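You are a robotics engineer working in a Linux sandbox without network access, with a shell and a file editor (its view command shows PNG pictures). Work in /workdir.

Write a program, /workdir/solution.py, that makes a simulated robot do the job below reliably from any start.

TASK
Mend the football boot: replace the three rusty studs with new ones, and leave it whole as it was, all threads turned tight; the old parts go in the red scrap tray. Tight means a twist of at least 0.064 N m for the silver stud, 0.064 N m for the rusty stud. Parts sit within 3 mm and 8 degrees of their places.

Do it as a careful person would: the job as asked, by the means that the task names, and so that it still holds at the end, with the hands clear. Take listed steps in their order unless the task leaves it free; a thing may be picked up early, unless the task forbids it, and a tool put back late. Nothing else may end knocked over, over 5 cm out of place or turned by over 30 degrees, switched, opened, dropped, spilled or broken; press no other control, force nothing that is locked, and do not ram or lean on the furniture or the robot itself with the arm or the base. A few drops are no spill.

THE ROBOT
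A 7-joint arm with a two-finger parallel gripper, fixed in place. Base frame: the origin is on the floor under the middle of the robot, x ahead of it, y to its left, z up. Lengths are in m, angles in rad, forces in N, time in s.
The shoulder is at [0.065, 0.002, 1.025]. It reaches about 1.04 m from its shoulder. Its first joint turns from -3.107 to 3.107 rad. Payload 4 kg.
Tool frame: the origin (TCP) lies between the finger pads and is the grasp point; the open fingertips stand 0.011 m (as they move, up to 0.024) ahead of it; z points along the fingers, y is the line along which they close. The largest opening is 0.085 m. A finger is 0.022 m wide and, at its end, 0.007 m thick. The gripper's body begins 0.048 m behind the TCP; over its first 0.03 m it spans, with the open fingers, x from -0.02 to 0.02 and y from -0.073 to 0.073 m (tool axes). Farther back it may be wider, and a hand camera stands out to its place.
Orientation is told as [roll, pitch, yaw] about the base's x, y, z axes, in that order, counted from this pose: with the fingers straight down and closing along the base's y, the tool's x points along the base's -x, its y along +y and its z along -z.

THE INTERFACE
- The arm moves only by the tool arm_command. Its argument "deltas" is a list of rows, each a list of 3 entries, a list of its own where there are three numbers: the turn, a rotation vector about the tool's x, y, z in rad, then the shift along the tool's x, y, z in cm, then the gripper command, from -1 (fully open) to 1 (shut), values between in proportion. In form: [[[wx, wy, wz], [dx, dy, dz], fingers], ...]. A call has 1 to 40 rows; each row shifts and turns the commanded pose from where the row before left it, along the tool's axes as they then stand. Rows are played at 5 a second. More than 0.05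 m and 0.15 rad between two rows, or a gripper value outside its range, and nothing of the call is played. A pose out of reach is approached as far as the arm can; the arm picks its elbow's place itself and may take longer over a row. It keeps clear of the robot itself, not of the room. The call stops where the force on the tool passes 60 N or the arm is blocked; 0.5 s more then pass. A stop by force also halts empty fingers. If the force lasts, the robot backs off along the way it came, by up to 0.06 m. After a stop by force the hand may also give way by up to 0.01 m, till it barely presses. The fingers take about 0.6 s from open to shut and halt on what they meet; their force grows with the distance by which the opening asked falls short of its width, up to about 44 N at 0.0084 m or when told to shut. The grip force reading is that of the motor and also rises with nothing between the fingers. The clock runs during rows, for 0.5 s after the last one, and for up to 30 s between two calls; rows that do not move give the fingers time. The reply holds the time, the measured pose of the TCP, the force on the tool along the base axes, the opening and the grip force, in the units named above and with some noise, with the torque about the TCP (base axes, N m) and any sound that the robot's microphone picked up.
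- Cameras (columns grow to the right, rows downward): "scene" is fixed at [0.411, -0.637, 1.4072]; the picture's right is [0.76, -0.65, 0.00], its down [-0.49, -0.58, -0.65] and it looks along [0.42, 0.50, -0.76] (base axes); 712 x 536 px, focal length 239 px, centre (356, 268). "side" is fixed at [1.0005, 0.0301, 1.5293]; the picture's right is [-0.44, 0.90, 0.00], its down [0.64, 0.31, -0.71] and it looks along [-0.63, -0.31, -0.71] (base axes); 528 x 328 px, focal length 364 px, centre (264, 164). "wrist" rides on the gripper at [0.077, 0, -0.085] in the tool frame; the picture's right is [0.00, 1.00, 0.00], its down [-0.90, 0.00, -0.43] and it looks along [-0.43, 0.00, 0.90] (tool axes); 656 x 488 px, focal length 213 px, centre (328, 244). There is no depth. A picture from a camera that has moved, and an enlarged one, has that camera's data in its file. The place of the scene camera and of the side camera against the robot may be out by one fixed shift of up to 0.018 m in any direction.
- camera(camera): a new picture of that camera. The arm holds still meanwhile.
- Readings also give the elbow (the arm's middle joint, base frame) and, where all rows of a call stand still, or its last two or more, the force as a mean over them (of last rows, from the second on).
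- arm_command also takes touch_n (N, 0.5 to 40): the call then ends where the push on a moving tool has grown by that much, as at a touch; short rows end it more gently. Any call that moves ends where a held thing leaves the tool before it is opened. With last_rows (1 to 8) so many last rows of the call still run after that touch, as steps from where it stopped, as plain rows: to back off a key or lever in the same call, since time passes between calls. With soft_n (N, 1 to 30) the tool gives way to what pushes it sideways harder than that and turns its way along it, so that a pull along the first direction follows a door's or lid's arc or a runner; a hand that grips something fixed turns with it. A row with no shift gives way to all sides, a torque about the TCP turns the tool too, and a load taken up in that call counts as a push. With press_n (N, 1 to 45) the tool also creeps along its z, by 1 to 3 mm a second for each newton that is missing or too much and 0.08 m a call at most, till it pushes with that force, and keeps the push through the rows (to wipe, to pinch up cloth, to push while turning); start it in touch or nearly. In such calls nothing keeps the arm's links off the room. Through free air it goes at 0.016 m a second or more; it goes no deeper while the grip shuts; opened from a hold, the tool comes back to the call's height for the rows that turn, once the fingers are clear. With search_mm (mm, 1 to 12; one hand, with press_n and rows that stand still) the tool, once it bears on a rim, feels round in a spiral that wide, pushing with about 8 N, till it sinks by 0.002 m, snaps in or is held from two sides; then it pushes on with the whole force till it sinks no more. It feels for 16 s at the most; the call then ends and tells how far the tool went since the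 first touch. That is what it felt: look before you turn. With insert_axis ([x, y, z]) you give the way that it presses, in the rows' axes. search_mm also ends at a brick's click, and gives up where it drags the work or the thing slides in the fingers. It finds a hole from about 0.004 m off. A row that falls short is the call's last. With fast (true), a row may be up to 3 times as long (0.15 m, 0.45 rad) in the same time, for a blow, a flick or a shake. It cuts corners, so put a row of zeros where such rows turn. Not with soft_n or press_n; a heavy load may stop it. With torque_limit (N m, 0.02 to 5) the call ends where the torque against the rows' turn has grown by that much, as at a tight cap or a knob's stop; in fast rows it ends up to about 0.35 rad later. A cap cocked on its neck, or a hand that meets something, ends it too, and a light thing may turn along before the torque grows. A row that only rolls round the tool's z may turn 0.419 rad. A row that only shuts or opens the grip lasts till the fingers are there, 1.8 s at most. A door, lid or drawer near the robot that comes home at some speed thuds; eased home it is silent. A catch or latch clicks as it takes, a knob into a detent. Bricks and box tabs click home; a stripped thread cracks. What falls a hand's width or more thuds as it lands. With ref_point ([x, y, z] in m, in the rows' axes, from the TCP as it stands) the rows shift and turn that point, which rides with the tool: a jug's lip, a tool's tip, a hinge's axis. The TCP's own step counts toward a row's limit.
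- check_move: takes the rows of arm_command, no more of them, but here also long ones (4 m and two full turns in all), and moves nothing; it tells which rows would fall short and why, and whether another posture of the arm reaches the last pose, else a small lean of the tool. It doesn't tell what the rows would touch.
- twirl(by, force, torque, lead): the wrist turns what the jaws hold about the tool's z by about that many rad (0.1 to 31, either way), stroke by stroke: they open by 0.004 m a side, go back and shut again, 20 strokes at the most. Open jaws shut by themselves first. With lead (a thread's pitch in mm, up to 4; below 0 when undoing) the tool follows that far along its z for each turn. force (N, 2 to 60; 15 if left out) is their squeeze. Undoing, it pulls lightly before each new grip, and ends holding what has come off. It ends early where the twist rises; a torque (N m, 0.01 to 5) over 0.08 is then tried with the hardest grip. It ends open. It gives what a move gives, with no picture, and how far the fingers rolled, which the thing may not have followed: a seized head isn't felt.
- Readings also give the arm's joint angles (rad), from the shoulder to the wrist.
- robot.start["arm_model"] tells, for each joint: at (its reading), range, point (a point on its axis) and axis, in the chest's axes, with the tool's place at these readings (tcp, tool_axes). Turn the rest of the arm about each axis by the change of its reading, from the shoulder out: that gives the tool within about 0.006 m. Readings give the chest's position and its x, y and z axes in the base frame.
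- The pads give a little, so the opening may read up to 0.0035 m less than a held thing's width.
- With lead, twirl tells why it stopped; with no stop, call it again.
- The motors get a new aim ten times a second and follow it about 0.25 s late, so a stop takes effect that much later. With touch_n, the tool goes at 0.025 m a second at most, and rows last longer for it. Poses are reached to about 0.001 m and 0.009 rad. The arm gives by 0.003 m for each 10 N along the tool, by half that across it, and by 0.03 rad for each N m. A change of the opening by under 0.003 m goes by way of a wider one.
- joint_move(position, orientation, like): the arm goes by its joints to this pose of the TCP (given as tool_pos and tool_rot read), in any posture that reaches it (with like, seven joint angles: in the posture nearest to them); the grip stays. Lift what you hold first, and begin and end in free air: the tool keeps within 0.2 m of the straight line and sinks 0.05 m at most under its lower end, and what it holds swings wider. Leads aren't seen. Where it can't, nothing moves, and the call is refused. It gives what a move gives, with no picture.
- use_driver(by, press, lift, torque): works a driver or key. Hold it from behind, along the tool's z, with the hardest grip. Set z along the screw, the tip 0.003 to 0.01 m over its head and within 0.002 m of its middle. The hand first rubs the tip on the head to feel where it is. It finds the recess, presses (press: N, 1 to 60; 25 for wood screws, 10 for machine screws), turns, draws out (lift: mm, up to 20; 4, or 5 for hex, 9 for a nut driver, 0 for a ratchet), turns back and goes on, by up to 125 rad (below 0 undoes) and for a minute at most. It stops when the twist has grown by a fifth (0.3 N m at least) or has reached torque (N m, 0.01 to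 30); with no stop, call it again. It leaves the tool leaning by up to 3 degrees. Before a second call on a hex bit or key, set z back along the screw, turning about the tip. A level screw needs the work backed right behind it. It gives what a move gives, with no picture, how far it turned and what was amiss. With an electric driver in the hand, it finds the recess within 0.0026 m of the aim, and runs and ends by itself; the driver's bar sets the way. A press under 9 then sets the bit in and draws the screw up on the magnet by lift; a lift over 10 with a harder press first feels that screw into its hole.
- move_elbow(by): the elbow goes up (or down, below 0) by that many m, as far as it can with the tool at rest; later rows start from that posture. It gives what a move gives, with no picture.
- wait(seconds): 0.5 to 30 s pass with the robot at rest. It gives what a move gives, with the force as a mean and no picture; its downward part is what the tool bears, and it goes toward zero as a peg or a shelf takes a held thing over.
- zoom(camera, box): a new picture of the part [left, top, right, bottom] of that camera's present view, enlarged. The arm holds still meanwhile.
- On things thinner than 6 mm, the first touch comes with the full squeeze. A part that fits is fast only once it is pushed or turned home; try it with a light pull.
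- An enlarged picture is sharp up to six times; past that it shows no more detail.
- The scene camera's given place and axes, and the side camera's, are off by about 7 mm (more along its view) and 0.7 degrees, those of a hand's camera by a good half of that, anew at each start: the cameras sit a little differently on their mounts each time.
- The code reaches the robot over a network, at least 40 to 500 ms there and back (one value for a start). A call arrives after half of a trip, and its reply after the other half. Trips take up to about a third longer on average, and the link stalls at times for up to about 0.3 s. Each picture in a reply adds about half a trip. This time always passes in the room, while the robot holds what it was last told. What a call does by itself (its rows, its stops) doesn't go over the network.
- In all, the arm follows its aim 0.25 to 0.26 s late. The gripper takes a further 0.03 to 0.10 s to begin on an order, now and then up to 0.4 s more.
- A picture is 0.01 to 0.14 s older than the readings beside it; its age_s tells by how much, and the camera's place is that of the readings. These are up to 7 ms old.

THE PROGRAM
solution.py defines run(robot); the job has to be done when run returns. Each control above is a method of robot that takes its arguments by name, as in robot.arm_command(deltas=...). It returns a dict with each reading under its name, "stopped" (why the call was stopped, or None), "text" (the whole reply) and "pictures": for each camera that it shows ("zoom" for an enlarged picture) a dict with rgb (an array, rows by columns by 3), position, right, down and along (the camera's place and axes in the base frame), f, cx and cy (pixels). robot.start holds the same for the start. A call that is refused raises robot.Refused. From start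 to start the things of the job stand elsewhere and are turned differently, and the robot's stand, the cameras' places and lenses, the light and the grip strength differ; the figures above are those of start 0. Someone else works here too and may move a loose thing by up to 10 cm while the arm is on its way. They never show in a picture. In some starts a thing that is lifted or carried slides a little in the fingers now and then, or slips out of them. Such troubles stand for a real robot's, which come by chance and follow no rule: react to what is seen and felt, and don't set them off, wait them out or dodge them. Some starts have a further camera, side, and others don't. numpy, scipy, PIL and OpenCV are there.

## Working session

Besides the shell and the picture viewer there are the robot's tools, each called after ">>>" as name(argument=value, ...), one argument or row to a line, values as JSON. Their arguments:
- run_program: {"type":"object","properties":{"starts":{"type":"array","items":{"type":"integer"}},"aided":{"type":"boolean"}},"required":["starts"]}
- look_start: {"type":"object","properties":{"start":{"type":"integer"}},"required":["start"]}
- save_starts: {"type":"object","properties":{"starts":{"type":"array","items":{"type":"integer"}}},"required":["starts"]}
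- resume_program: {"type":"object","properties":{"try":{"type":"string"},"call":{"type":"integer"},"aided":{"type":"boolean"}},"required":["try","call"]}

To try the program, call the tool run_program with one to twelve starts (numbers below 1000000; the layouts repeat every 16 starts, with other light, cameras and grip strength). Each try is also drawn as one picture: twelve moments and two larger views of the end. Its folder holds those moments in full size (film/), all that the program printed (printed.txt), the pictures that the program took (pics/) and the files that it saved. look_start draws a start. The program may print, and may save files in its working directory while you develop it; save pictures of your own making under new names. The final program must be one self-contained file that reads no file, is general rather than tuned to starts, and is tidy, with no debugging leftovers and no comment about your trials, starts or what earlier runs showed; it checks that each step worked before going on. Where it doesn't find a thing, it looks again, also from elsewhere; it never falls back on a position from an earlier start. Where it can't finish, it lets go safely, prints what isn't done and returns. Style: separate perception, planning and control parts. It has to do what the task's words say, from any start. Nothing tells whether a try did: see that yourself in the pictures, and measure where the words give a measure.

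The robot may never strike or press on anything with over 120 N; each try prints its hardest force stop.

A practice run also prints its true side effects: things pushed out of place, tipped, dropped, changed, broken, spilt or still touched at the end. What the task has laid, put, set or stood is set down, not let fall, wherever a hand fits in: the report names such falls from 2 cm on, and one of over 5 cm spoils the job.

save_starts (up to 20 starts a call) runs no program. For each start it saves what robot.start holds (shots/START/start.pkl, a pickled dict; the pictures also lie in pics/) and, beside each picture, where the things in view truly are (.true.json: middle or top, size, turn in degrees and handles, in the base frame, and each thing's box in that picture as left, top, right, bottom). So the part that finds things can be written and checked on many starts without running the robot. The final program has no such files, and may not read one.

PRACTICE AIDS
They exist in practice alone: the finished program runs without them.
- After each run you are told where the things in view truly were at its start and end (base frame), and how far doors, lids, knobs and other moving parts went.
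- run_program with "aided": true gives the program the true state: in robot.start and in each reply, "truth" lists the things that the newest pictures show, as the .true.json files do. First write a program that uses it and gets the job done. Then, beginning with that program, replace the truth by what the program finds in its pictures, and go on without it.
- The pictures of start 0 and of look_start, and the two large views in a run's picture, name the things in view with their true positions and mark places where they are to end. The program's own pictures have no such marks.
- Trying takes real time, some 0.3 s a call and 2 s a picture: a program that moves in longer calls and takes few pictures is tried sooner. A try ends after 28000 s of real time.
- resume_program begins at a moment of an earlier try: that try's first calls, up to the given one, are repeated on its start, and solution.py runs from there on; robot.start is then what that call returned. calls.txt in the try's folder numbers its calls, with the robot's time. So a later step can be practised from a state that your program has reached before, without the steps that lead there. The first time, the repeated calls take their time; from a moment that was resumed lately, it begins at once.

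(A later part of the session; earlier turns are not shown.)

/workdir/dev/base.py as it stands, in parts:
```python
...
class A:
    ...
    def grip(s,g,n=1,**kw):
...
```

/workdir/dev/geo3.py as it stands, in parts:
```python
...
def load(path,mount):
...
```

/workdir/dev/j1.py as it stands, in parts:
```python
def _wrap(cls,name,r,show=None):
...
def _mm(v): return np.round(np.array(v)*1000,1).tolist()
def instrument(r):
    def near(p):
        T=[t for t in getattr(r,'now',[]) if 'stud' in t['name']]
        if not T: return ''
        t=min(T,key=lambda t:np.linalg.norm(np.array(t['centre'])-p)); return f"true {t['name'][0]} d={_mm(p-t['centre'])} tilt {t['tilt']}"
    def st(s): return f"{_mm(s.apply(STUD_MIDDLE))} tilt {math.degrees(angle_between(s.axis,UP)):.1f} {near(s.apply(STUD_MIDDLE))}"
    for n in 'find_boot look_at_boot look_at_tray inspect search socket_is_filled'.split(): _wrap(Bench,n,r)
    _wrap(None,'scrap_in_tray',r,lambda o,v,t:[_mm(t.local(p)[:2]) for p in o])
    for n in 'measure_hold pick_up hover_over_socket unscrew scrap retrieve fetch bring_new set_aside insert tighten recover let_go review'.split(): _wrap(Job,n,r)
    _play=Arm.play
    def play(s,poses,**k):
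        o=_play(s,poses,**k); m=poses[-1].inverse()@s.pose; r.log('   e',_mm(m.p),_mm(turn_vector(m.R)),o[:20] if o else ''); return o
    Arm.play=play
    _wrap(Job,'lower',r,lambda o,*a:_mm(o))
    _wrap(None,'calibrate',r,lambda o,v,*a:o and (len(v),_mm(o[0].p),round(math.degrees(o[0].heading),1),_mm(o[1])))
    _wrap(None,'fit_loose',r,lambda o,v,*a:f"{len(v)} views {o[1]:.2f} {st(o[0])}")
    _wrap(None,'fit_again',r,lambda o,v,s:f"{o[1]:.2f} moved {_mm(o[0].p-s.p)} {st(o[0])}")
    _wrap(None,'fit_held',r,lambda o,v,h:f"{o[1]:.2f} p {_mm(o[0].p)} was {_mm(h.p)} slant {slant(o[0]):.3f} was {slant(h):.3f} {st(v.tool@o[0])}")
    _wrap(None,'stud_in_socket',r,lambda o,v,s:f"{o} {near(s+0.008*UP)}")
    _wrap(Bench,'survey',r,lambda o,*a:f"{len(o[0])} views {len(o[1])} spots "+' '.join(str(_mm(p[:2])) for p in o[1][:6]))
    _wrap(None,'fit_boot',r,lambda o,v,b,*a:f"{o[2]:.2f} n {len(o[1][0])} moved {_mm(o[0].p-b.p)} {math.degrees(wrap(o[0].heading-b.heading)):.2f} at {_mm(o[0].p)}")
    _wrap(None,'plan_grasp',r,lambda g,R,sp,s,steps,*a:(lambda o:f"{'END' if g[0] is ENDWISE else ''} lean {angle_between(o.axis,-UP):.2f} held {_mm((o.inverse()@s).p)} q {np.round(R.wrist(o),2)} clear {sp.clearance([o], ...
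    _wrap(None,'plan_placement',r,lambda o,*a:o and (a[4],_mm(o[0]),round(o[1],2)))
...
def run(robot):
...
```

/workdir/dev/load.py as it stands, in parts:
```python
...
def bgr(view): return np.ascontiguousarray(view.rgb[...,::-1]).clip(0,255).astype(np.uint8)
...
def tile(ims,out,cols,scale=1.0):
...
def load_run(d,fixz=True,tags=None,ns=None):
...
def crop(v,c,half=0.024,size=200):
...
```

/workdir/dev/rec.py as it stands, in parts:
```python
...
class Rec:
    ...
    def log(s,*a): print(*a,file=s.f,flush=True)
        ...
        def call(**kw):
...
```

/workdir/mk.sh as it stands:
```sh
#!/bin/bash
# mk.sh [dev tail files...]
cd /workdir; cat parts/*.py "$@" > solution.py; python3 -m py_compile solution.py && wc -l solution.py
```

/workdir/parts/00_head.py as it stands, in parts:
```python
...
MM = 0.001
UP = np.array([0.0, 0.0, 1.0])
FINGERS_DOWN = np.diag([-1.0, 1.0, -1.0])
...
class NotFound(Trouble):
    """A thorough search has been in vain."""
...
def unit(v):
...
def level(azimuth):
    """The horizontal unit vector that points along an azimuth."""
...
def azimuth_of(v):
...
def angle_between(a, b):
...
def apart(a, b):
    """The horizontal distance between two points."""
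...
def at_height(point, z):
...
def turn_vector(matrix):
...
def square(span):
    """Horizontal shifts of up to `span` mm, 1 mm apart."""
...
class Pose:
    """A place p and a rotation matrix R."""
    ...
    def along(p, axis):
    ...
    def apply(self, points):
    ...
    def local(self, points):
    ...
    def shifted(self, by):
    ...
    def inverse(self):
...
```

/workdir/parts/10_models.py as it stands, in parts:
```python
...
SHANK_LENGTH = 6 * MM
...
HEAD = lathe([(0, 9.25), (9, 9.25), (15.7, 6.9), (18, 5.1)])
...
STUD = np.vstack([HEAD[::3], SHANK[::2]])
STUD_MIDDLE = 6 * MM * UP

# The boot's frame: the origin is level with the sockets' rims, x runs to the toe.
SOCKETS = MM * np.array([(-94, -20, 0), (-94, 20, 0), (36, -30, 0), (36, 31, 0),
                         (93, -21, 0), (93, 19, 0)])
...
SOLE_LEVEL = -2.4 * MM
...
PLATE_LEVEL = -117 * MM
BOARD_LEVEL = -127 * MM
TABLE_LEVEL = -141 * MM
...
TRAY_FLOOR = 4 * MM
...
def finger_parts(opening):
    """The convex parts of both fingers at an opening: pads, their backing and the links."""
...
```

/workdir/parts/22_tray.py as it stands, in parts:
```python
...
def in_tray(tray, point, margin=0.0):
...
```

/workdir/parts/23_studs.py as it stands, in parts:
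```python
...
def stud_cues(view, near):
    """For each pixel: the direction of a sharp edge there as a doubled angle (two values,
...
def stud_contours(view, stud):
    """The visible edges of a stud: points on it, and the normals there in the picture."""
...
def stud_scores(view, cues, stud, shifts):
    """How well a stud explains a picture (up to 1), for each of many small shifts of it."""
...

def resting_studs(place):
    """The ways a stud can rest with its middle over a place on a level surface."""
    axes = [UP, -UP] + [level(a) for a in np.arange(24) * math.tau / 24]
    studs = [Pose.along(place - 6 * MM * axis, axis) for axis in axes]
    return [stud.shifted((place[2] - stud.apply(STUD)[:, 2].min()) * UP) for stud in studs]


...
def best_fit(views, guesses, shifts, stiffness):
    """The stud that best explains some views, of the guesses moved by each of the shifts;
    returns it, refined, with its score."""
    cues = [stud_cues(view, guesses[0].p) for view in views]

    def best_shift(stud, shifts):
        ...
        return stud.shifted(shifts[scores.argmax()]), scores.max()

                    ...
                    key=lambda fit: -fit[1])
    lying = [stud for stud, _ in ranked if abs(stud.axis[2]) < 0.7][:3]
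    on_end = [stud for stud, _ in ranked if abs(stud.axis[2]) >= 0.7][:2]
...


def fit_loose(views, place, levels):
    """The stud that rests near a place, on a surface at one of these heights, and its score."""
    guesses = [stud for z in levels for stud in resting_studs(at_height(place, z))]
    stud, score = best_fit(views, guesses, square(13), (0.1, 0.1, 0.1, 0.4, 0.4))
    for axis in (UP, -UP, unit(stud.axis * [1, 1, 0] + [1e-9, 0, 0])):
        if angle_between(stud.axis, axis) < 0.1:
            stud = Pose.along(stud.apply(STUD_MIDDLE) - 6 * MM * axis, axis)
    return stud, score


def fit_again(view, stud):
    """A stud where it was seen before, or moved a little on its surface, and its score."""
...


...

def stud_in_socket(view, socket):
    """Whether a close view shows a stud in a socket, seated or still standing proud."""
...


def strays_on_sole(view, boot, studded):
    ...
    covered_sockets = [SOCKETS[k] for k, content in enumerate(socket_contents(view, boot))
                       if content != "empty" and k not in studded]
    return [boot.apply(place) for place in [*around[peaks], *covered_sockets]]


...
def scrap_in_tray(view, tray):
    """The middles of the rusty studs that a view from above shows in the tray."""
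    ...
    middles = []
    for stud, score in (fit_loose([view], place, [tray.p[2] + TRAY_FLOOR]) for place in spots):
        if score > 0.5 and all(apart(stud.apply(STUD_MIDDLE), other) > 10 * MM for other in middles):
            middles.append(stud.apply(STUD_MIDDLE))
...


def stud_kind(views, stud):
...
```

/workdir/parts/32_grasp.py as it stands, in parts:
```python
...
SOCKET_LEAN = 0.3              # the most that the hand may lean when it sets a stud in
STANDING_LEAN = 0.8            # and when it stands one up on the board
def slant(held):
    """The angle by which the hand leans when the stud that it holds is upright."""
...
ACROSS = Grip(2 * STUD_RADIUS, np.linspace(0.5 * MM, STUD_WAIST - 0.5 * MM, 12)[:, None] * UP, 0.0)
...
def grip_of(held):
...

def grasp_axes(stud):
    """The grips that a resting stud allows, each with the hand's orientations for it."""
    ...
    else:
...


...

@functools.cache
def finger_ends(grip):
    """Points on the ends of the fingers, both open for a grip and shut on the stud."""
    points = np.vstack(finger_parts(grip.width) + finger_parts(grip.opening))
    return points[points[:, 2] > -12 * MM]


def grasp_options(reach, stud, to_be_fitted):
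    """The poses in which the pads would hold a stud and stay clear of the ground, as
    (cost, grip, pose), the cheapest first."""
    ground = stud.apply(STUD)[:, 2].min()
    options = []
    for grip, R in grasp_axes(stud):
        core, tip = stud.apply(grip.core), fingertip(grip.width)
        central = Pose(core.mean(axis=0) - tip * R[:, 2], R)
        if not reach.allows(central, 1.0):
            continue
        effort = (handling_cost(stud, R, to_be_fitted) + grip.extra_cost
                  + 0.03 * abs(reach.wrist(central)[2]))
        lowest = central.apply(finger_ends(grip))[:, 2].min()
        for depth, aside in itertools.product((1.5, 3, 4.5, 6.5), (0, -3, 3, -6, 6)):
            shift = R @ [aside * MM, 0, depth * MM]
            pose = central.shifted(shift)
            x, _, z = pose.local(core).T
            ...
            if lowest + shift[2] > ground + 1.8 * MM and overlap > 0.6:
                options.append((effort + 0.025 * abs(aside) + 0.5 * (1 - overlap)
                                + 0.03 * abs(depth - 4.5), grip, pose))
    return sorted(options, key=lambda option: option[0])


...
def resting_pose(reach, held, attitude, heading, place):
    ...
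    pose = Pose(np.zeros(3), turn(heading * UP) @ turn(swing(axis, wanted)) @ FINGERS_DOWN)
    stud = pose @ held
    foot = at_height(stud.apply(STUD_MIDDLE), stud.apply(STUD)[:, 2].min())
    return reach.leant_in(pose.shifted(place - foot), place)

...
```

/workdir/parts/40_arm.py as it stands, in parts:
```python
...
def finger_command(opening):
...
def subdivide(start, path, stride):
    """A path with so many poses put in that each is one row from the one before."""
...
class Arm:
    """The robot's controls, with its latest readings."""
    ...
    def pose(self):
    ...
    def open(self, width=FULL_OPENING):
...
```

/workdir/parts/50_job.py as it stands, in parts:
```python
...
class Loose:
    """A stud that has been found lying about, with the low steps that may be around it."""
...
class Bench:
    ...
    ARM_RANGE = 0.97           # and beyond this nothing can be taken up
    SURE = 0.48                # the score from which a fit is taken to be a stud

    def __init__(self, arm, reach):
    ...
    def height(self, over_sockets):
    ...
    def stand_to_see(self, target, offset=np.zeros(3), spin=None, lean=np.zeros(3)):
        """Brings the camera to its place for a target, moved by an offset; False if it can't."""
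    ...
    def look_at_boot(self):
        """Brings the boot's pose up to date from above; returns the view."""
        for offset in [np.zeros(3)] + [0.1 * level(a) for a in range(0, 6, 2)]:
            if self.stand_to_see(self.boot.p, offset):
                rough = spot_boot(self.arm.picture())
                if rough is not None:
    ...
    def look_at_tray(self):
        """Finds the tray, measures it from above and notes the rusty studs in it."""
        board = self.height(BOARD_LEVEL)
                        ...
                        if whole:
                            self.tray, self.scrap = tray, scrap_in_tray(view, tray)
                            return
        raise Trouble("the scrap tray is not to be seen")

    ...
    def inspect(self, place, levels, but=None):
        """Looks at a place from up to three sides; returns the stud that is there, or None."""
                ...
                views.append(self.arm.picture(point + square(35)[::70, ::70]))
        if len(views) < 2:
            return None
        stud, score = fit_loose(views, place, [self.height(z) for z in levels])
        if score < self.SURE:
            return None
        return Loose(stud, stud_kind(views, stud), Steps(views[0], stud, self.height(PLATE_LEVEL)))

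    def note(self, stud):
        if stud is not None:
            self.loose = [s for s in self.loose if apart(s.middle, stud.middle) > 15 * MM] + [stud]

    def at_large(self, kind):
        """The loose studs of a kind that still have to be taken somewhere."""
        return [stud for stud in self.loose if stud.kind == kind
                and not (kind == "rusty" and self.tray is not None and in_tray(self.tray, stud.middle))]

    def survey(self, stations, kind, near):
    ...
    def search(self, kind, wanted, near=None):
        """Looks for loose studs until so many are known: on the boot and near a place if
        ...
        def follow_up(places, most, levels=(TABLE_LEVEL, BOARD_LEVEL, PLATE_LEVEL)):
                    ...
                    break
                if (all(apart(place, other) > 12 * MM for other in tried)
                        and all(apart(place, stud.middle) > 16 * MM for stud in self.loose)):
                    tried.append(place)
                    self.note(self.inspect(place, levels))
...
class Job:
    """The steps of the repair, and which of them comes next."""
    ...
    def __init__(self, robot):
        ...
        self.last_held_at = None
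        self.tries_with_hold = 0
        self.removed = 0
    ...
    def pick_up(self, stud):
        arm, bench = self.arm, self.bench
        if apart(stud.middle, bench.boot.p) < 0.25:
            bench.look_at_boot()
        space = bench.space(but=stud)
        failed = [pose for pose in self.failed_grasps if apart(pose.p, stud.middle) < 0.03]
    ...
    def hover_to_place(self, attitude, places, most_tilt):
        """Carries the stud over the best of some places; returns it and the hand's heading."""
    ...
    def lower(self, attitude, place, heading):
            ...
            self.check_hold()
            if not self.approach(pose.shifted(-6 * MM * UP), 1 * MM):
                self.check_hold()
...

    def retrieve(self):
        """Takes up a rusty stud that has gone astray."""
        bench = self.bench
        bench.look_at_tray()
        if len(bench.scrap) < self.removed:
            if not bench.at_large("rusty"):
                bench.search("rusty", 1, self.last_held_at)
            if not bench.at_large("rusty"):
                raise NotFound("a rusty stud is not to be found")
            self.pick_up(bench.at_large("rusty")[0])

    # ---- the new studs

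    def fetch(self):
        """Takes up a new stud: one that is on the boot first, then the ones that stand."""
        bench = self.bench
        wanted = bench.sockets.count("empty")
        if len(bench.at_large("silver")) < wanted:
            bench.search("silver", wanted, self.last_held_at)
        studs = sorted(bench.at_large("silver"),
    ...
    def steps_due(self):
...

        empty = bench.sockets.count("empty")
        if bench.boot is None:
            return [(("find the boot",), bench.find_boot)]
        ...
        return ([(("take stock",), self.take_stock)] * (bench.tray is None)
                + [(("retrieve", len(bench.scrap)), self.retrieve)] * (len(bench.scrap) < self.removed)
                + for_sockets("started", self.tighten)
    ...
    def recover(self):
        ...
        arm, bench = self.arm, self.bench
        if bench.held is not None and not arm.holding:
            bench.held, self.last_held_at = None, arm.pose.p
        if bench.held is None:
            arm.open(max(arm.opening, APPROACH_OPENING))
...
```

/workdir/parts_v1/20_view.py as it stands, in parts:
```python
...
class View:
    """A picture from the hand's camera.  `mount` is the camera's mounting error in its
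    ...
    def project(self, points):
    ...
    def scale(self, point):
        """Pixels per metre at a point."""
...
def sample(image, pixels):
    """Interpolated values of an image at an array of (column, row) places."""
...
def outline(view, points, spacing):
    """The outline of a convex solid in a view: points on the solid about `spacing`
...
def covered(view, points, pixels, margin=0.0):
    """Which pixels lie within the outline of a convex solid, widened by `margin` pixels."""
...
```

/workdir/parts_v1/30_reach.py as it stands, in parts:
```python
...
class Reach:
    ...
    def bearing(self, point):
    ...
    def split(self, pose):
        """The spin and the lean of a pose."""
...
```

```bash
cd /workdir && python3 - <<'EOF'
def rep(s,a,b):
    assert s.count(a)==1,(s.count(a),a); return s.replace(a,b)
p='parts/10_models.py'; s=open(p).read()
s=rep(s,"STUD_MIDDLE = 6 * MM * UP\n","STUD_MIDDLE = 6 * MM * UP\nRESTING_TILTS = np.radians([0, 90, 109.5, 180])    # on its shank, waist, taper or top\n")
open(p,'w').write(s)

p='parts/23_studs.py'; s=open(p).read()
s=rep(s,'''def resting_studs(place):
    """The ways a stud can rest with its middle over a place on a level surface."""
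    axes = [UP, -UP] + [level(a) for a in np.arange(24) * math.tau / 24]
    studs = [Pose.along(place - 6 * MM * axis, axis) for axis in axes]
''','''def tilted_stud(middle, tilt, azimuth):
    axis = math.cos(tilt) * UP + math.sin(tilt) * level(azimuth)
    return Pose.along(middle - STUD_MIDDLE[2] * axis, axis)


def resting_studs(place):
    """The ways a stud can rest with its middle over a place on a level surface."""
    studs = [tilted_stud(place, tilt, azimuth) for tilt in RESTING_TILTS
             for azimuth in (np.arange(24) * math.tau / 24 if math.sin(tilt) > 0.5 else [0.0])]
''')
s=rep(s,"abs(stud.axis[2]) < 0.7][:3]","abs(stud.axis[2]) < 0.7][:4]")
s=rep(s,'''    for axis in (UP, -UP, unit(stud.axis * [1, 1, 0] + [1e-9, 0, 0])):
        if angle_between(stud.axis, axis) < 0.1:
            stud = Pose.along(stud.apply(STUD_MIDDLE) - 6 * MM * axis, axis)
''','''    for tilt in RESTING_TILTS:
        if abs(angle_between(stud.axis, UP) - tilt) < 0.1:
            stud = tilted_stud(stud.apply(STUD_MIDDLE), tilt, azimuth_of(stud.axis))
''')
s=rep(s,'''if content != "empty" and k not in studded]''','''if content in ("silver", "rusty") and k not in studded]''')
open(p,'w').write(s)

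p='parts/32_grasp.py'; s=open(p).read()
s=rep(s,'''@functools.cache
def finger_ends(grip):
    """Points on the ends of the fingers, both open for a grip and shut on the stud."""
    points = np.vstack(finger_parts(grip.width) + finger_parts(grip.opening))
    return points[points[:, 2] > -12 * MM]


''','')
s=rep(s,'''def grasp_axes(stud):''','''@functools.cache
def finger_ends(grip):
    """Points on the ends of the fingers, both open for a grip and shut on the stud."""
    points = np.vstack(finger_parts(grip.width) + finger_parts(grip.opening))
    return points[points[:, 2] > -12 * MM]


def shank_lead(held):
    """How far the shank's end reaches beyond the fingers when the held stud is upright."""
    return held.local(finger_ends(ACROSS))[:, 2].min() + SHANK_LENGTH


def ready_for_socket(held):
    return slant(held) < SOCKET_LEAN + 0.06 and shank_lead(held) > 1 * MM


def grasp_axes(stud):''')
s=rep(s,'''        lowest = central.apply(finger_ends(grip))[:, 2].min()
''','''        lowest = central.apply(finger_ends(grip))[:, 2].min()
        held = central.inverse() @ stud
        lead = shank_lead(held) if to_be_fitted and slant(held) < STANDING_LEAN else math.inf
''')
s=rep(s,'''                options.append((effort + 0.025 * abs(aside) + 0.5 * (1 - overlap)
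                                + 0.03 * abs(depth - 4.5), grip, pose))
''','''                cost = (effort + 0.025 * abs(aside) + 0.03 * abs(depth - 4.5) + 0.5 * (1 - overlap)
                        + 0.06 * max(0.0, 2 - (lead + shift @ stud.axis) / MM))
                options.append((cost, grip, pose))
''')
s=rep(s,'''    stud = pose @ held
    foot = at_height(stud.apply(STUD_MIDDLE), stud.apply(STUD)[:, 2].min())
''','''    lowest = pose.apply(np.vstack([held.apply(STUD), finger_ends(grip_of(held))]))[:, 2].min()
    foot = at_height((pose @ held).apply(STUD_MIDDLE), lowest)
''')
open(p,'w').write(s)

p='parts/50_job.py'; s=open(p).read()
s=rep(s,'''        """Brings the boot's pose up to date from above; returns the view."""
        for offset in [np.zeros(3)] + [0.1 * level(a) for a in range(0, 6, 2)]:
            if self.stand_to_see(self.boot.p, offset):
''','''        """Brings the boot's pose up to date from above; returns the view, across which it lies."""
        for offset in [np.zeros(3)] + [0.1 * level(a) for a in range(0, 6, 2)]:
            spin = (self.boot.heading - self.reach.bearing(self.boot.p)) % math.pi - math.pi / 2
            if self.stand_to_see(self.boot.p, offset, spin):
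''')
s=rep(s,'''        """Finds the tray, measures it from above and notes the rusty studs in it."""''','''        """Finds the tray, measures it from above and notes the rusty studs that are to stay in it."""''')
s=rep(s,'''                            self.tray, self.scrap = tray, scrap_in_tray(view, tray)
                            return
''','''                            self.tray = tray
                            self.scrap = [place for place in scrap_in_tray(view, tray) if
                                          all(apart(place, stud.middle) > 8 * MM for stud in self.loose)]
                            return
''')
s=rep(s,'''        if score < self.SURE:
            return None
''','''        is_rim = stud.axis[2] < 0 and any(apart(stud.p, rim) < 4 * MM for rim in self.boot.apply(SOCKETS))
        if score < self.SURE or is_rim:
            return None
''')
s=rep(s,'''        """The loose studs of a kind that still have to be taken somewhere."""
        return [stud for stud in self.loose if stud.kind == kind
                and not (kind == "rusty" and self.tray is not None and in_tray(self.tray, stud.middle))]
''','''        return [stud for stud in self.loose if stud.kind == kind]
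''')
s=rep(s,'''                if (all(apart(place, other) > 12 * MM for other in tried)
                        and all(apart(place, stud.middle) > 16 * MM for stud in self.loose)):
''','''                known = self.scrap + [stud.middle for stud in self.loose]
                if (all(apart(place, other) > 12 * MM for other in tried)
                        and all(apart(place, other) > 16 * MM for other in known)):
''')
s=rep(s,'''        if stud is not None:
            self.loose =''','''        if stud is not None and all(apart(stud.middle, place) > 8 * MM for place in self.scrap):
            self.loose =''')
s=s.replace("tries_with_hold","misses_with_hold")
s=rep(s,"pose.shifted(-6 * MM * UP), 1 * MM)","pose.shifted(-10 * MM * UP), 1 * MM)")
s=rep(s,'''        arm, bench = self.arm, self.bench
        bench.look_at_tray()
        plan = self.hover_to_place("as held"''','''        arm, bench = self.arm, self.bench
        if self.misses_with_hold or bench.tray is None:
            bench.look_at_tray()
        plan = self.hover_to_place("as held"''')
a=s.index("    def retrieve(self):"); b=s.index("    # ---- the new studs")
s=s[:a]+'''    def retrieve(self):
        """Takes up a rusty stud that has gone astray, or that fell into the tray without
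        having been set down there."""
        bench = self.bench
        if not bench.at_large("rusty"):
            settled = bench.scrap
            bench.look_at_tray()
            if len(bench.scrap) > len(settled):
                fallen = [place for place in bench.scrap if all(apart(place, p) > 4 * MM for p in settled)]
                bench.scrap = [place for place in bench.scrap if all(place is not p for p in fallen)]
                for place in fallen:
                    bench.note(bench.inspect(place, (BOARD_LEVEL + TRAY_FLOOR,)))
            else:
                bench.search("rusty", 1, self.last_held_at)
        if not bench.at_large("rusty"):
            raise NotFound("a rusty stud is not to be found")
        self.pick_up(bench.at_large("rusty")[0])

'''+s[b:]
s=rep(s,'''        self.misses_with_hold += 1
        if slant(bench.held) < SOCKET_LEAN + 0.06 and self.misses_with_hold <= 3:
            bench.look_at_boot()
''','''        if ready_for_socket(bench.held) and self.misses_with_hold < 3:
            if self.misses_with_hold:
                bench.look_at_boot()
''')
s=rep(s,'''        if bench.held is not None and not arm.holding:
            bench.held, self.last_held_at = None, arm.pose.p
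''','''        self.misses_with_hold += 1
        if bench.held is not None and not arm.holding:
            bench.held, self.last_held_at = None, arm.pose.p
''')
s=rep(s,'''        empty = bench.sockets.count("empty")
        if bench.boot is None''','''        empty, astray = bench.sockets.count("empty"), self.removed - len(bench.scrap)
        if bench.boot is None''')
s=rep(s,'''[(("retrieve", len(bench.scrap)), self.retrieve)] * (len(bench.scrap) < self.removed)''','''[(("retrieve", astray), self.retrieve)] * (astray > 0)''')
open(p,'w').write(s)
EOF
cat > dev/t17.py <<'EOF'
exec(open('/workdir/dev/load.py').read())
boot,V=load_run('016_start36',tags=['inspect'],ns=(210,240))
print([v.n for v in V])
G=V[3:6]; t=time.time()
s,sc=fit_loose(G,np.array([0.33,-0.452,0.773]),[boot.p[2]+z for z in (TABLE_LEVEL,BOARD_LEVEL,PLATE_LEVEL)])
print(sc,s.apply(STUD_MIDDLE),math.degrees(angle_between(s.axis,UP)),time.time()-t)
ims=[]
for v in G:
    im=bgr(v); P,N=stud_contours(v,s)
    for p in v.project(P): cv2.circle(im,tuple(np.round(p).astype(int)),1,(0,255,0),-1)
    u=v.project(s.apply(STUD_MIDDLE)).astype(int); ims.append(im[u[1]-90:u[1]+90,u[0]-90:u[0]+90])
tile(ims,'/workdir/v/a.png',3,1.5)
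EOF
python3 dev/t17.py
```

```text
[215, 217, 219, 223, 225, 227, 229, 231, 233, 235, 237, 239]
0.5475392332607224 [ 0.3287 -0.4554  0.7647] 109.50000000000001 4.186553001403809
```

View /workdir/v/a.png

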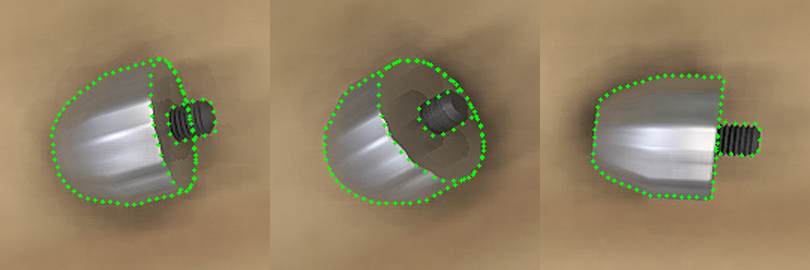

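```bash
cd /workdir && cat > dev/t18.py <<'EOF'
import re,glob,sys,numpy as np
T=[];F=[]
for f in sorted(sum([glob.glob(f'/workdir/runs/{r}_start*/log.txt') for r in sys.argv[1:]],[])):
    for l in open(f):
        m=re.search(r'fit_loose (\d) views ([\d.-]+) (\[.*?\]) tilt ([\d.]+) true (\w) d=(\[.*?\]) tilt (\d+)',l)
        if m and m[1]!='1':
            d=np.linalg.norm(eval(m[6])); e=(float(m[2]),f.split('start')[1].split('/')[0],[round(x) for x in eval(m[3])],round(float(m[4])),m[5],round(d,1),int(m[7]))
            (T if d<6 else F).append(e)
print(len(T),'true; lowest',sorted(T)[:14]); print('median',np.median([t[0] for t in T]))
print(len(F),'false; highest'); seen=[]
for e in sorted(F,reverse=True):
    if e[0]>0.27 and not any(e[1]==s[1] and np.linalg.norm(np.subtract(e[2],s[2]))<15 for s in seen): seen.append(e); print('  ',e[:4],e[5])
EOF
python3 dev/t18.py 015 016
```

```text
95 true; lowest [(0.37, '36', [328, -456, 763], 90, 's', np.float64(1.0), 110), (0.38, '36', [328, -456, 764], 90, 's', np.float64(0.9), 110), (0.4, '36', [328, -455, 764], 96, 's', np.float64(0.9), 110), (0.43, '36', [329, -455, 765], 98, 's', np.float64(1.1), 110), (0.44, '36', [329, -455, 765], 99, 's', np.float64(1.0), 110), (0.48, '37', [172, -670, 762], 90, 's', np.float64(1.2), 90), (0.53, '41', [97, -584, 750], 90, 's', np.float64(1.9), 90), (0.53, '42', [478, -362, 765], 90, 's', np.float64(1.8), 90), (0.55, '37', [172, -670, 764], 90, 's', np.float64(0.8), 90), (0.55, '38', [689, 112, 749], 90, 's', np.float64(0.5), 90), (0.55, '41', [210, -562, 764], 90, 's', np.float64(0.8), 90), (0.56, '32', [321, -449, 764], 90, 's', np.float64(0.6), 90), (0.56, '39', [358, -424, 764], 90, 's', np.float64(1.7), 90), (0.57, '37', [132, -705, 750], 90, 's', np.float64(1.2), 90)]
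median 0.67
388 false; highest
   (0.43, '45', [581, -606, 750], 0) 172.4
   (0.43, '36', [440, -470, 890], 180) 40.6
   (0.42, '45', [627, -562, 752], 7) 182.1
   (0.4, '48', [626, -490, 752], 0) 22.3
   (0.39, '48', [623, -240, 777], 170) 50.5
   (0.39, '45', [274, -660, 749], 90) 249.3
   (0.39, '36', [626, -490, 754], 0) 174.6
   (0.37, '45', [316, -617, 751], 73) 201.0
   (0.36, '48', [661, -178, 776], 78) 64.7
   (0.36, '48', [621, -217, 776], 78) 74.6
   (0.36, '48', [322, -852, 761], 77) 210.0
   (0.35, '48', [686, -304, 777], 170) 71.4
   (0.35, '45', [633, -555, 764], 0) 172.4
   (0.34, '48', [594, -522, 750], 180) 57.0
   (0.34, '48', [582, -537, 754], 0) 74.4
   (0.33, '48', [620, -492, 766], 0) 18.0
   (0.33, '36', [595, -522, 749], 90) 167.2
   (0.33, '36', [582, -538, 754], 0) 179.0
   (0.33, '36', [281, -581, 753], 0) 135.7
   (0.32, '48', [609, -510, 751], 90) 40.0
   (0.32, '48', [333, -841, 763], 79) 195.3
   (0.31, '48', [643, -190, 766], 79) 66.6
   (0.31, '48', [311, -918, 772], 90) 275.4
   (0.31, '47', [643, -332, 750], 0) 171.9
   (0.31, '45', [623, -564, 776], 0) 162.0
   (0.31, '45', [613, -577, 768], 0) 164.7
   (0.31, '36', [608, -503, 777], 0) 171.0
   (0.31, '36', [313, -550, 752], 0) 96.9
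   (0.3, '57', [656, -461, 749], 82) 169.4
   (0.3, '48', [643, -473, 750], 0) 28.6
   (0.3, '48', [349, -825, 764], 80) 174.7
   (0.3, '38', [526, 460, 751], 82) 40.1
   (0.3, '36', [656, -462, 748], 82) 172.8
   (0.29, '48', [656, -463, 752], 90) 40.9
   (0.29, '45', [658, -532, 749], 90) 176.4
   (0.29, '45', [646, -542, 751], 0) 176.8
   (0.29, '45', [571, -620, 764], 90) 151.6
   (0.29, '36', [562, -557, 754], 90) 167.2
   (0.28, '48', [668, -285, 764], 90) 29.6
   (0.28, '48', [644, -262, 776], 77) 153.5
   (0.28, '48', [221, -803, 747], 81) 240.4
   (0.28, '45', [300, -634, 750], 90) 219.8
```

```bash
cd /workdir && nproc && cat > dev/t19.py <<'EOF'
# dataset of inspections: refit and store small crops of the views
exec(open('/workdir/dev/load.py').read())
import re
def groups(d):
    G=[];cur=None
    for l in open(f'/workdir/runs/{d}/log.txt'):
        if l.startswith('>> inspect'): cur=dict(place=np.array(eval(l[11:])[0]),ns=[])
        elif cur is not None and ' zoom inspect' in l: cur['ns'].append(int(l.split()[0]))
        elif cur is not None and '= fit_loose' in l:
            m=re.search(r'fit_loose (\d) views ([\d.-]+) (\[.*?\]) tilt',l); cur['old']=float(m[2]); cur['at']=np.array(eval(m[3]))*MM; G.append(cur); cur=None
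    return G
for d in sys.argv[1:]:
    out=[]; rec=pickle.load(open(f'/workdir/runs/{d}/rec.pkl','rb')); P={r['n']:r for r in rec['pics']}
    cal=[l for l in open(f'/workdir/runs/{d}/log.txt') if '= calibrate (' in l]; c=eval(cal[-1].split('calibrate')[1].rsplit(' ',1)[0]); z=c[1][2]*MM; mount=np.array(c[3])*MM
    seen=[]
    for g in groups(d):
        rs=[P[n] for n in g['ns']]
        T=[t for r in rs for t in (r['truth'] or []) if 'stud' in t['name'] and apart(t['centre'],g['place'])<0.016 and abs(t['centre'][2]-g['place'][2])<0.04]
        if not T and (g['old']<0.2 or any(apart(g['place'],s)<0.008 for s in seen)): continue
        seen.append(g['place']); V=[]
        for r in rs:
            tool=Pose(np.array(r['p']),Rotation.from_euler('xyz',r['rot']).as_matrix()@FINGERS_DOWN)
            V.append(View(dict(r['pic'],rgb=cv2.imdecode(r['jpg'],1)),mount,tool,r['w']))
        lv=[z+l for l in ((SOLE_LEVEL,) if g['place'][2]>0.85 else (TABLE_LEVEL,BOARD_LEVEL,PLATE_LEVEL))]
        s,sc=fit_loose(V,g['place'],lv); small=[]
        for v,r in zip(V,rs):
            u=np.round(v.project(s.apply(STUD_MIDDLE))).astype(int); x0,y0=np.clip(u-130,0,[656-260,488-260])
            small.append((dict(r['pic'],rgb=v.rgb[y0:y0+260,x0:x0+260].astype(np.uint8),cx=r['pic']['cx']-x0,cy=r['pic']['cy']-y0),mount,(v.tool.p,v.tool.R),r['w']))
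        out.append(dict(run=d,place=g['place'],true=T[0] if T else None,stud=(s.p,s.R),score=sc,views=small,levels=lv))
    pickle.dump(out,open(f'/workdir/v/insp_{d}.pkl','wb')); print(d,len(out),flush=True)
EOF
ls runs | grep "^01[56]" | OMP_NUM_THREADS=1 timeout 570 xargs -P 2 -n 1 python3 dev/t19.py 2>&1 | tr '\n' ' '
```

```text
2
015_start32 6 015_start33 8 015_start37 0 015_start35 3 015_start38 7 015_start39 7 015_start44 3 015_start41 7 015_start46 3 016_start33 3 016_start34 5 015_start45 17 016_start37 6 016_start40 3 016_start42 6 016_start43 3 016_start44 3 016_start36 30 016_start45 5 016_start47 4 016_start57 5 016_start48 32 
```

```bash
cd /workdir && cat > dev/t20.py <<'EOF'
exec(open('/workdir/dev/load.py').read())
def dataset():
    D=[]
    for f in sorted(glob.glob('/workdir/v/insp_*.pkl')):
        for e in pickle.load(open(f,'rb')):
            e['V']=[View(p,m,Pose(*t),w) for p,m,t,w in e['views']]; e['s']=Pose(*e['stud']); D.append(e)
    return D
def feats(e):
    s=e['s']; F=[]
    for v in e['V']:
        cues=stud_cues(v,s.p); sc=stud_scores(v,cues,s,np.zeros((1,3)))[0]
        sh=square(12)[::2,::2].reshape(-1,3); sh=sh[np.linalg.norm(sh,axis=1)>4*MM]
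        others=stud_scores(v,cues,s,sh)
        P,N=outline(v,s.apply(STUD),1*MM); px=v.project(P); k=v.scale(s.p)*MM
        en=np.linalg.norm(cues[...,:2],axis=2)
        out=np.mean([sample(en,px+N*d*k) for d in (2,3,4,5,6)])
        g=v.project(s.apply(STUD_MIDDLE))+square(14)[...,:2].reshape(-1,2)/MM*k; ins=covered(v,s.apply(HEAD),g,-1*k)
        rgb=sample(v.rgb,g[ins]); ring=np.median(sample(v.rgb,px+N*6*k),axis=0)
        F.append([sc,np.percentile(others,95),out,np.percentile(rgb.min(axis=1),98),np.percentile(rgb.max(axis=1),10),ring.min()])
    F=np.array(F); return np.r_[F[:,0].mean(),F[:,0].min(),F[:,1:].mean(axis=0)]
if __name__=='__main__':
    D=dataset()
    for e in D: e['f']=feats(e)
    T=sorted([e for e in D if e['true']],key=lambda e:e['score']); F=sorted([e for e in D if not e['true']],key=lambda e:-e['score'])
    np.set_printoptions(precision=2)
    print(len(T),len(F),'score min others outside bright dark ring')
    for e in T[:12]+F[:14]: print(e['run'][-2:],'T' if e['true'] else 'F',e['f'],round(math.degrees(angle_between(e['s'].axis,UP))))
    for name,fn in dict(score=lambda f:f[0],peak=lambda f:f[0]-f[2],half=lambda f:f[0]-.5*f[3],outs=lambda f:f[0]-f[3]).items():
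        t=np.sort([fn(e['f']) for e in T]); f=np.sort([fn(e['f']) for e in F])[::-1]; print(name,t[:6],np.median(t).round(2),f[:6])
    tile([crop(e['V'][0],e['s'].apply(STUD_MIDDLE),size=110) for e in T[:10]+F[:20]],'/workdir/v/a.png',10)
EOF
python3 dev/t20.py
```

```text
95 71 score min others outside bright dark ring
37 T [  0.48   0.39   0.1    0.07 241.56 107.96 103.37] 90
42 T [  0.53   0.47   0.14   0.15 214.25  65.81  87.45] 90
41 T [  0.53   0.45   0.13   0.08 215.76  93.63 107.59] 90
36 T [  0.55   0.47   0.11   0.1  218.94  93.25  95.42] 110
36 T [  0.54   0.44   0.1    0.09 227.54  99.94 101.01] 110
41 T [  0.54   0.45   0.11   0.08 204.09  89.58  85.81] 90
37 T [  0.55   0.48   0.09   0.06 241.07 110.47 105.8 ] 90
38 T [  0.56   0.54   0.11   0.09 238.87 101.14 127.39] 90
36 T [  0.55   0.47   0.11   0.1  227.77 101.5  101.97] 110
36 T [  0.55   0.46   0.11   0.1  221.09  96.44  96.67] 110
36 T [  0.55   0.47   0.11   0.1  226.82 100.49 101.34] 110
32 T [  0.56   0.47   0.11   0.08 246.46 116.16 119.99] 90
45 F [  0.44   0.27   0.22   0.41 236.65  69.93 123.81] 0
45 F [  0.43   0.21   0.29   0.33 235.65  68.92 126.38] 7
36 F [  0.43   0.14   0.2    0.21 159.7  119.79 193.05] 180
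45 F [  0.35   0.16   0.27   0.32 234.81  69.01 125.65] 0
36 F [  0.37   0.19   0.3    0.35 223.92  63.3  109.83] 0
36 F [  0.35   0.19   0.28   0.33 223.87  63.97 108.16] 0
48 F [  0.39   0.31   0.27   0.38 212.67  67.29 103.65] 6
48 F [ 0.39  0.37  0.22  0.23 64.83 65.18 63.89] 180
48 F [  0.35   0.14   0.27   0.4  214.48  68.24 107.21] 0
45 F [  0.37   0.36   0.12   0.19 236.53  78.72 124.64] 96
36 F [  0.37   0.21   0.3    0.34 228.62  64.91 110.22] 0
48 F [  0.36   0.26   0.36   0.14 103.8  152.4   89.99] 78
48 F [  0.36   0.26   0.36   0.14 103.78 150.28  91.57] 78
45 F [  0.35   0.29   0.19   0.24 233.83  65.88 117.4 ] 81
score [0.48 0.53 0.53 0.54 0.54 0.55] 0.67 [0.44 0.43 0.43 0.39 0.39 0.37]
peak [0.37 0.38 0.39 0.4  0.43 0.43] 0.58 [0.25 0.23 0.22 0.21 0.19 0.19]
half [0.43 0.44 0.45 0.49 0.5  0.5 ] 0.63 [0.32 0.29 0.29 0.28 0.28 0.27]
outs [0.29 0.35 0.38 0.38 0.41 0.43] 0.56 [0.22 0.22 0.22 0.18 0.16 0.16]
```

View /workdir/v/a.png

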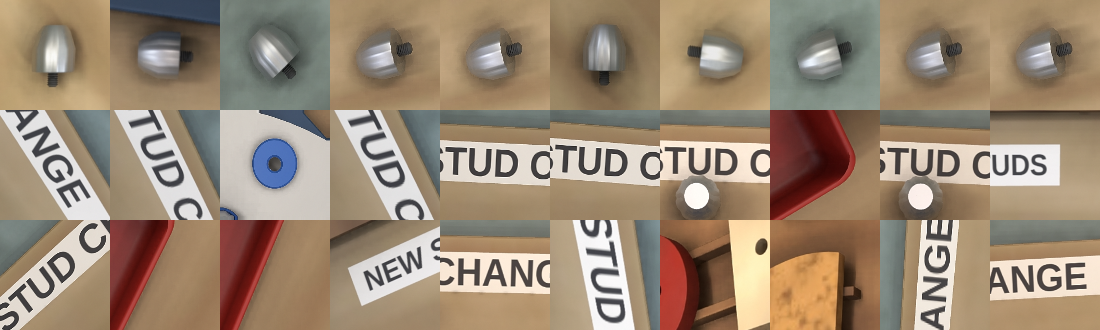

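```bash
cd /workdir && python3 - <<'EOF'
def rep(s,a,b):
    assert s.count(a)==1,(s.count(a),a); return s.replace(a,b)
p='parts/23_studs.py'; s=open(p).read()
s=rep(s,'''def fit_again(view, stud):''','''def is_stud(views, stud):
    """Whether a fit is a real stud.  It has to explain the views well, or else far better than
    it would a little to one side, which lettering and the edges of other things don't."""
    shifts = square(12)[::2, ::2].reshape(-1, 3)
    aside = np.linalg.norm(shifts, axis=1)
    scores = np.array([stud_scores(view, stud_cues(view, stud.p), stud, shifts) for view in views])
    chance = np.percentile(scores[:, aside > 4 * MM], 95, axis=1).mean()
    return scores[:, aside.argmin()].mean() > min(0.52, 0.3 + chance)


def fit_again(view, stud):''')
s=rep(s,'''    """The stud that rests near a place, on a surface at one of these heights, and its score."""''','''    """The stud that rests near a place, on a surface at one of these heights; or None."""''')
s=rep(s,'''    stud, score = best_fit(views, guesses, square(13), (0.1, 0.1, 0.1, 0.4, 0.4))
''','''    stud, _ = best_fit(views, guesses, square(13), (0.1, 0.1, 0.1, 0.4, 0.4))
    if not is_stud(views, stud):
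        return None
''')
s=rep(s,'''azimuth_of(stud.axis))
    return stud, score
''','''azimuth_of(stud.axis))
    return stud
''')
s=rep(s,'''    for stud, score in (fit_loose([view], place, [tray.p[2] + TRAY_FLOOR]) for place in spots):
        if score > 0.5 and all(''','''    for stud in (fit_loose([view], place, [tray.p[2] + TRAY_FLOOR]) for place in spots):
        if stud is not None and all(''')
# put is_stud before fit_loose
a=s.index("def is_stud("); b=s.index("def fit_again("); blk=s[a:b]; s=s[:a]+s[b:]; s=rep(s,"def fit_loose(",blk+"def fit_loose(")
open(p,'w').write(s)
p='parts/50_job.py'; s=open(p).read()
s=rep(s,"    SURE = 0.48                # the score from which a fit is taken to be a stud\n","")
a=s.index("        if len(views) < 2:"); b=s.index("        return Loose(stud")
s=s[:a]+'''        stud = fit_loose(views, place, [self.height(z) for z in levels]) if len(views) > 1 else None
        if stud is None or looks_like_socket(stud, self.boot):
            return None
'''+s[b:]
open(p,'w').write(s)
p='parts/23_studs.py'; s=open(p).read()
s=rep(s,'''def stud_in_socket(view, socket):''','''def looks_like_socket(stud, boot):
    """Whether a fit is an empty socket, which resembles a stud on its head."""
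    return stud.axis[2] < -0.9 and np.linalg.norm(boot.local(stud.p) - SOCKETS - 15 * MM * UP, axis=1).min() < 8 * MM


def stud_in_socket(view, socket):''')
open(p,'w').write(s)
p='dev/j1.py'; s=open(p).read()
s=rep(s,'''    _wrap(None,'fit_loose',r,lambda o,v,*a:f"{len(v)} views {o[1]:.2f} {st(o[0])}")''','''    def sc(v,s):
        sh=square(12)[::2,::2].reshape(-1,3); a=np.linalg.norm(sh,axis=1); S=np.array([stud_scores(x,stud_cues(x,s.p),s,sh) for x in v])
        return S[:,a.argmin()].mean(),np.percentile(S[:,a>4*MM],95,axis=1).mean()
    _wrap(None,'is_stud',r,lambda o,v,s:"%s %d views %.2f chance %.2f %s"%(o,len(v),*sc(v,s),st(s)))''')
open(p,'w').write(s)
EOF
python3 - <<'EOF'
__name__='x'; exec(open('/workdir/dev/t20.py').read())
D=dataset(); print(collections.Counter((bool(e['true']),bool(is_stud(e['V'],e['s']))) for e in D))
for e in D:
    if e['place'][2]>0.85: print(e['run'],e['stud'][0],e['s'].axis)
EOF
grep -h "fit_loose 1 views" runs/01[56]_start*/log.txt | awk '{print $5}' | sort -n | uniq -c | head -12 | tr '\n' ' '
```

```text
Counter({(True, True): 95, (False, False): 71})
016_start36 [ 0.4405 -0.4698  0.8963] [ 0. -0. -1.]
      2 0.69       1 0.70       2 0.72       2 0.74       6 0.76      15 0.77      30 0.78      54 0.79      45 0.80      36 0.81      22 0.82       7 0.83 
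```

```bash
cd /workdir && python3 - <<'EOF'
def rep(s,a,b):
    assert s.count(a)==1,(s.count(a),a); return s.replace(a,b)
p='parts/23_studs.py'; s=open(p).read()
s=rep(s,'''    return stud.axis[2] < -0.9 and np.linalg.norm(boot.local(stud.p) - SOCKETS - 15 * MM * UP, axis=1).min() < 8 * MM
''','''    return stud.axis[2] < -0.9 and any(apart(stud.p, rim) < 4 * MM for rim in boot.apply(SOCKETS))
''')
s=rep(s,'''        if stud is not None and all(apart(stud.apply(STUD_MIDDLE), other) > 10 * MM for other in middles):
''','''        if (stud is not None and stud_kind([view], stud) == "rusty"
                and all(apart(stud.apply(STUD_MIDDLE), other) > 10 * MM for other in middles)):
''')
open(p,'w').write(s)
EOF
cat > dev/d1.py <<'EOF'

# dev stress test: lets go of carried studs on the way, to practise the recovery
_run2=_run
def _run(r):
    rng=np.random.default_rng(int(np.asarray(r.start['pictures']['wrist']['rgb']).sum())%2**31)
    job=Job(r); count=collections.Counter(); _play=Arm.play
    def studs():
        o=r.r.camera(camera='scene'); T=[t for t in o.get('truth') or [] if 'stud' in t['name']]
        return [(t['name'][0],np.array(t['centre']),t['tilt']) for t in T]
    def play(s,poses,**k):
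        key=(job.held_kind,job.removed,job.bench.sockets.count('empty'))
        if job.bench.held is None or k or len(poses)<8 or r.tag not in('scrap','bring_new') or count[key]>=1:
            return _play(s,poses,**k)
        count[key]+=1; before=studs(); i=int(rng.integers(2,len(poses)-1)); slow=rng.random()<0.5
        a,b=poses[:i],poses[i:i+3]
        if slow: a=subdivide(s.aim,a,0.012)[:37]; b=subdivide(a[-1],b,0.012)[:3]
        steps=[x.inverse()@y for x,y in zip([s.aim]+a+b,a+b)]; op=finger_command(0.034)
        s.call('arm_command',deltas=[[turn_vector(t.R).tolist(),(100*t.p).tolist(),1.0 if n<len(a) else op] for n,t in enumerate(steps)])
        s.fingers=op; s.aim=s.pose; s.call('wait',seconds=6); after=studs()
        new=[(n,_mm(job.bench.boot.local(c)),t,round(apart(c,a[-1].p),3)) for n,c,t in after if n==job.held_kind[0] and all(np.linalg.norm(c-x[1])>0.004 for x in before)]
        r.log('DROP',job.held_kind,'slow' if slow else 'fast','from',_mm(job.bench.boot.local(a[-1].p)),'v',_mm((b[0].p-a[-1].p)*5),'->',new)
        return 'the held thing left the tool (test)'
    Arm.play=play
    job.run()
EOF
./mk.sh dev/rec.py dev/j1.py dev/d1.py
```

```text
2084 solution.py
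```

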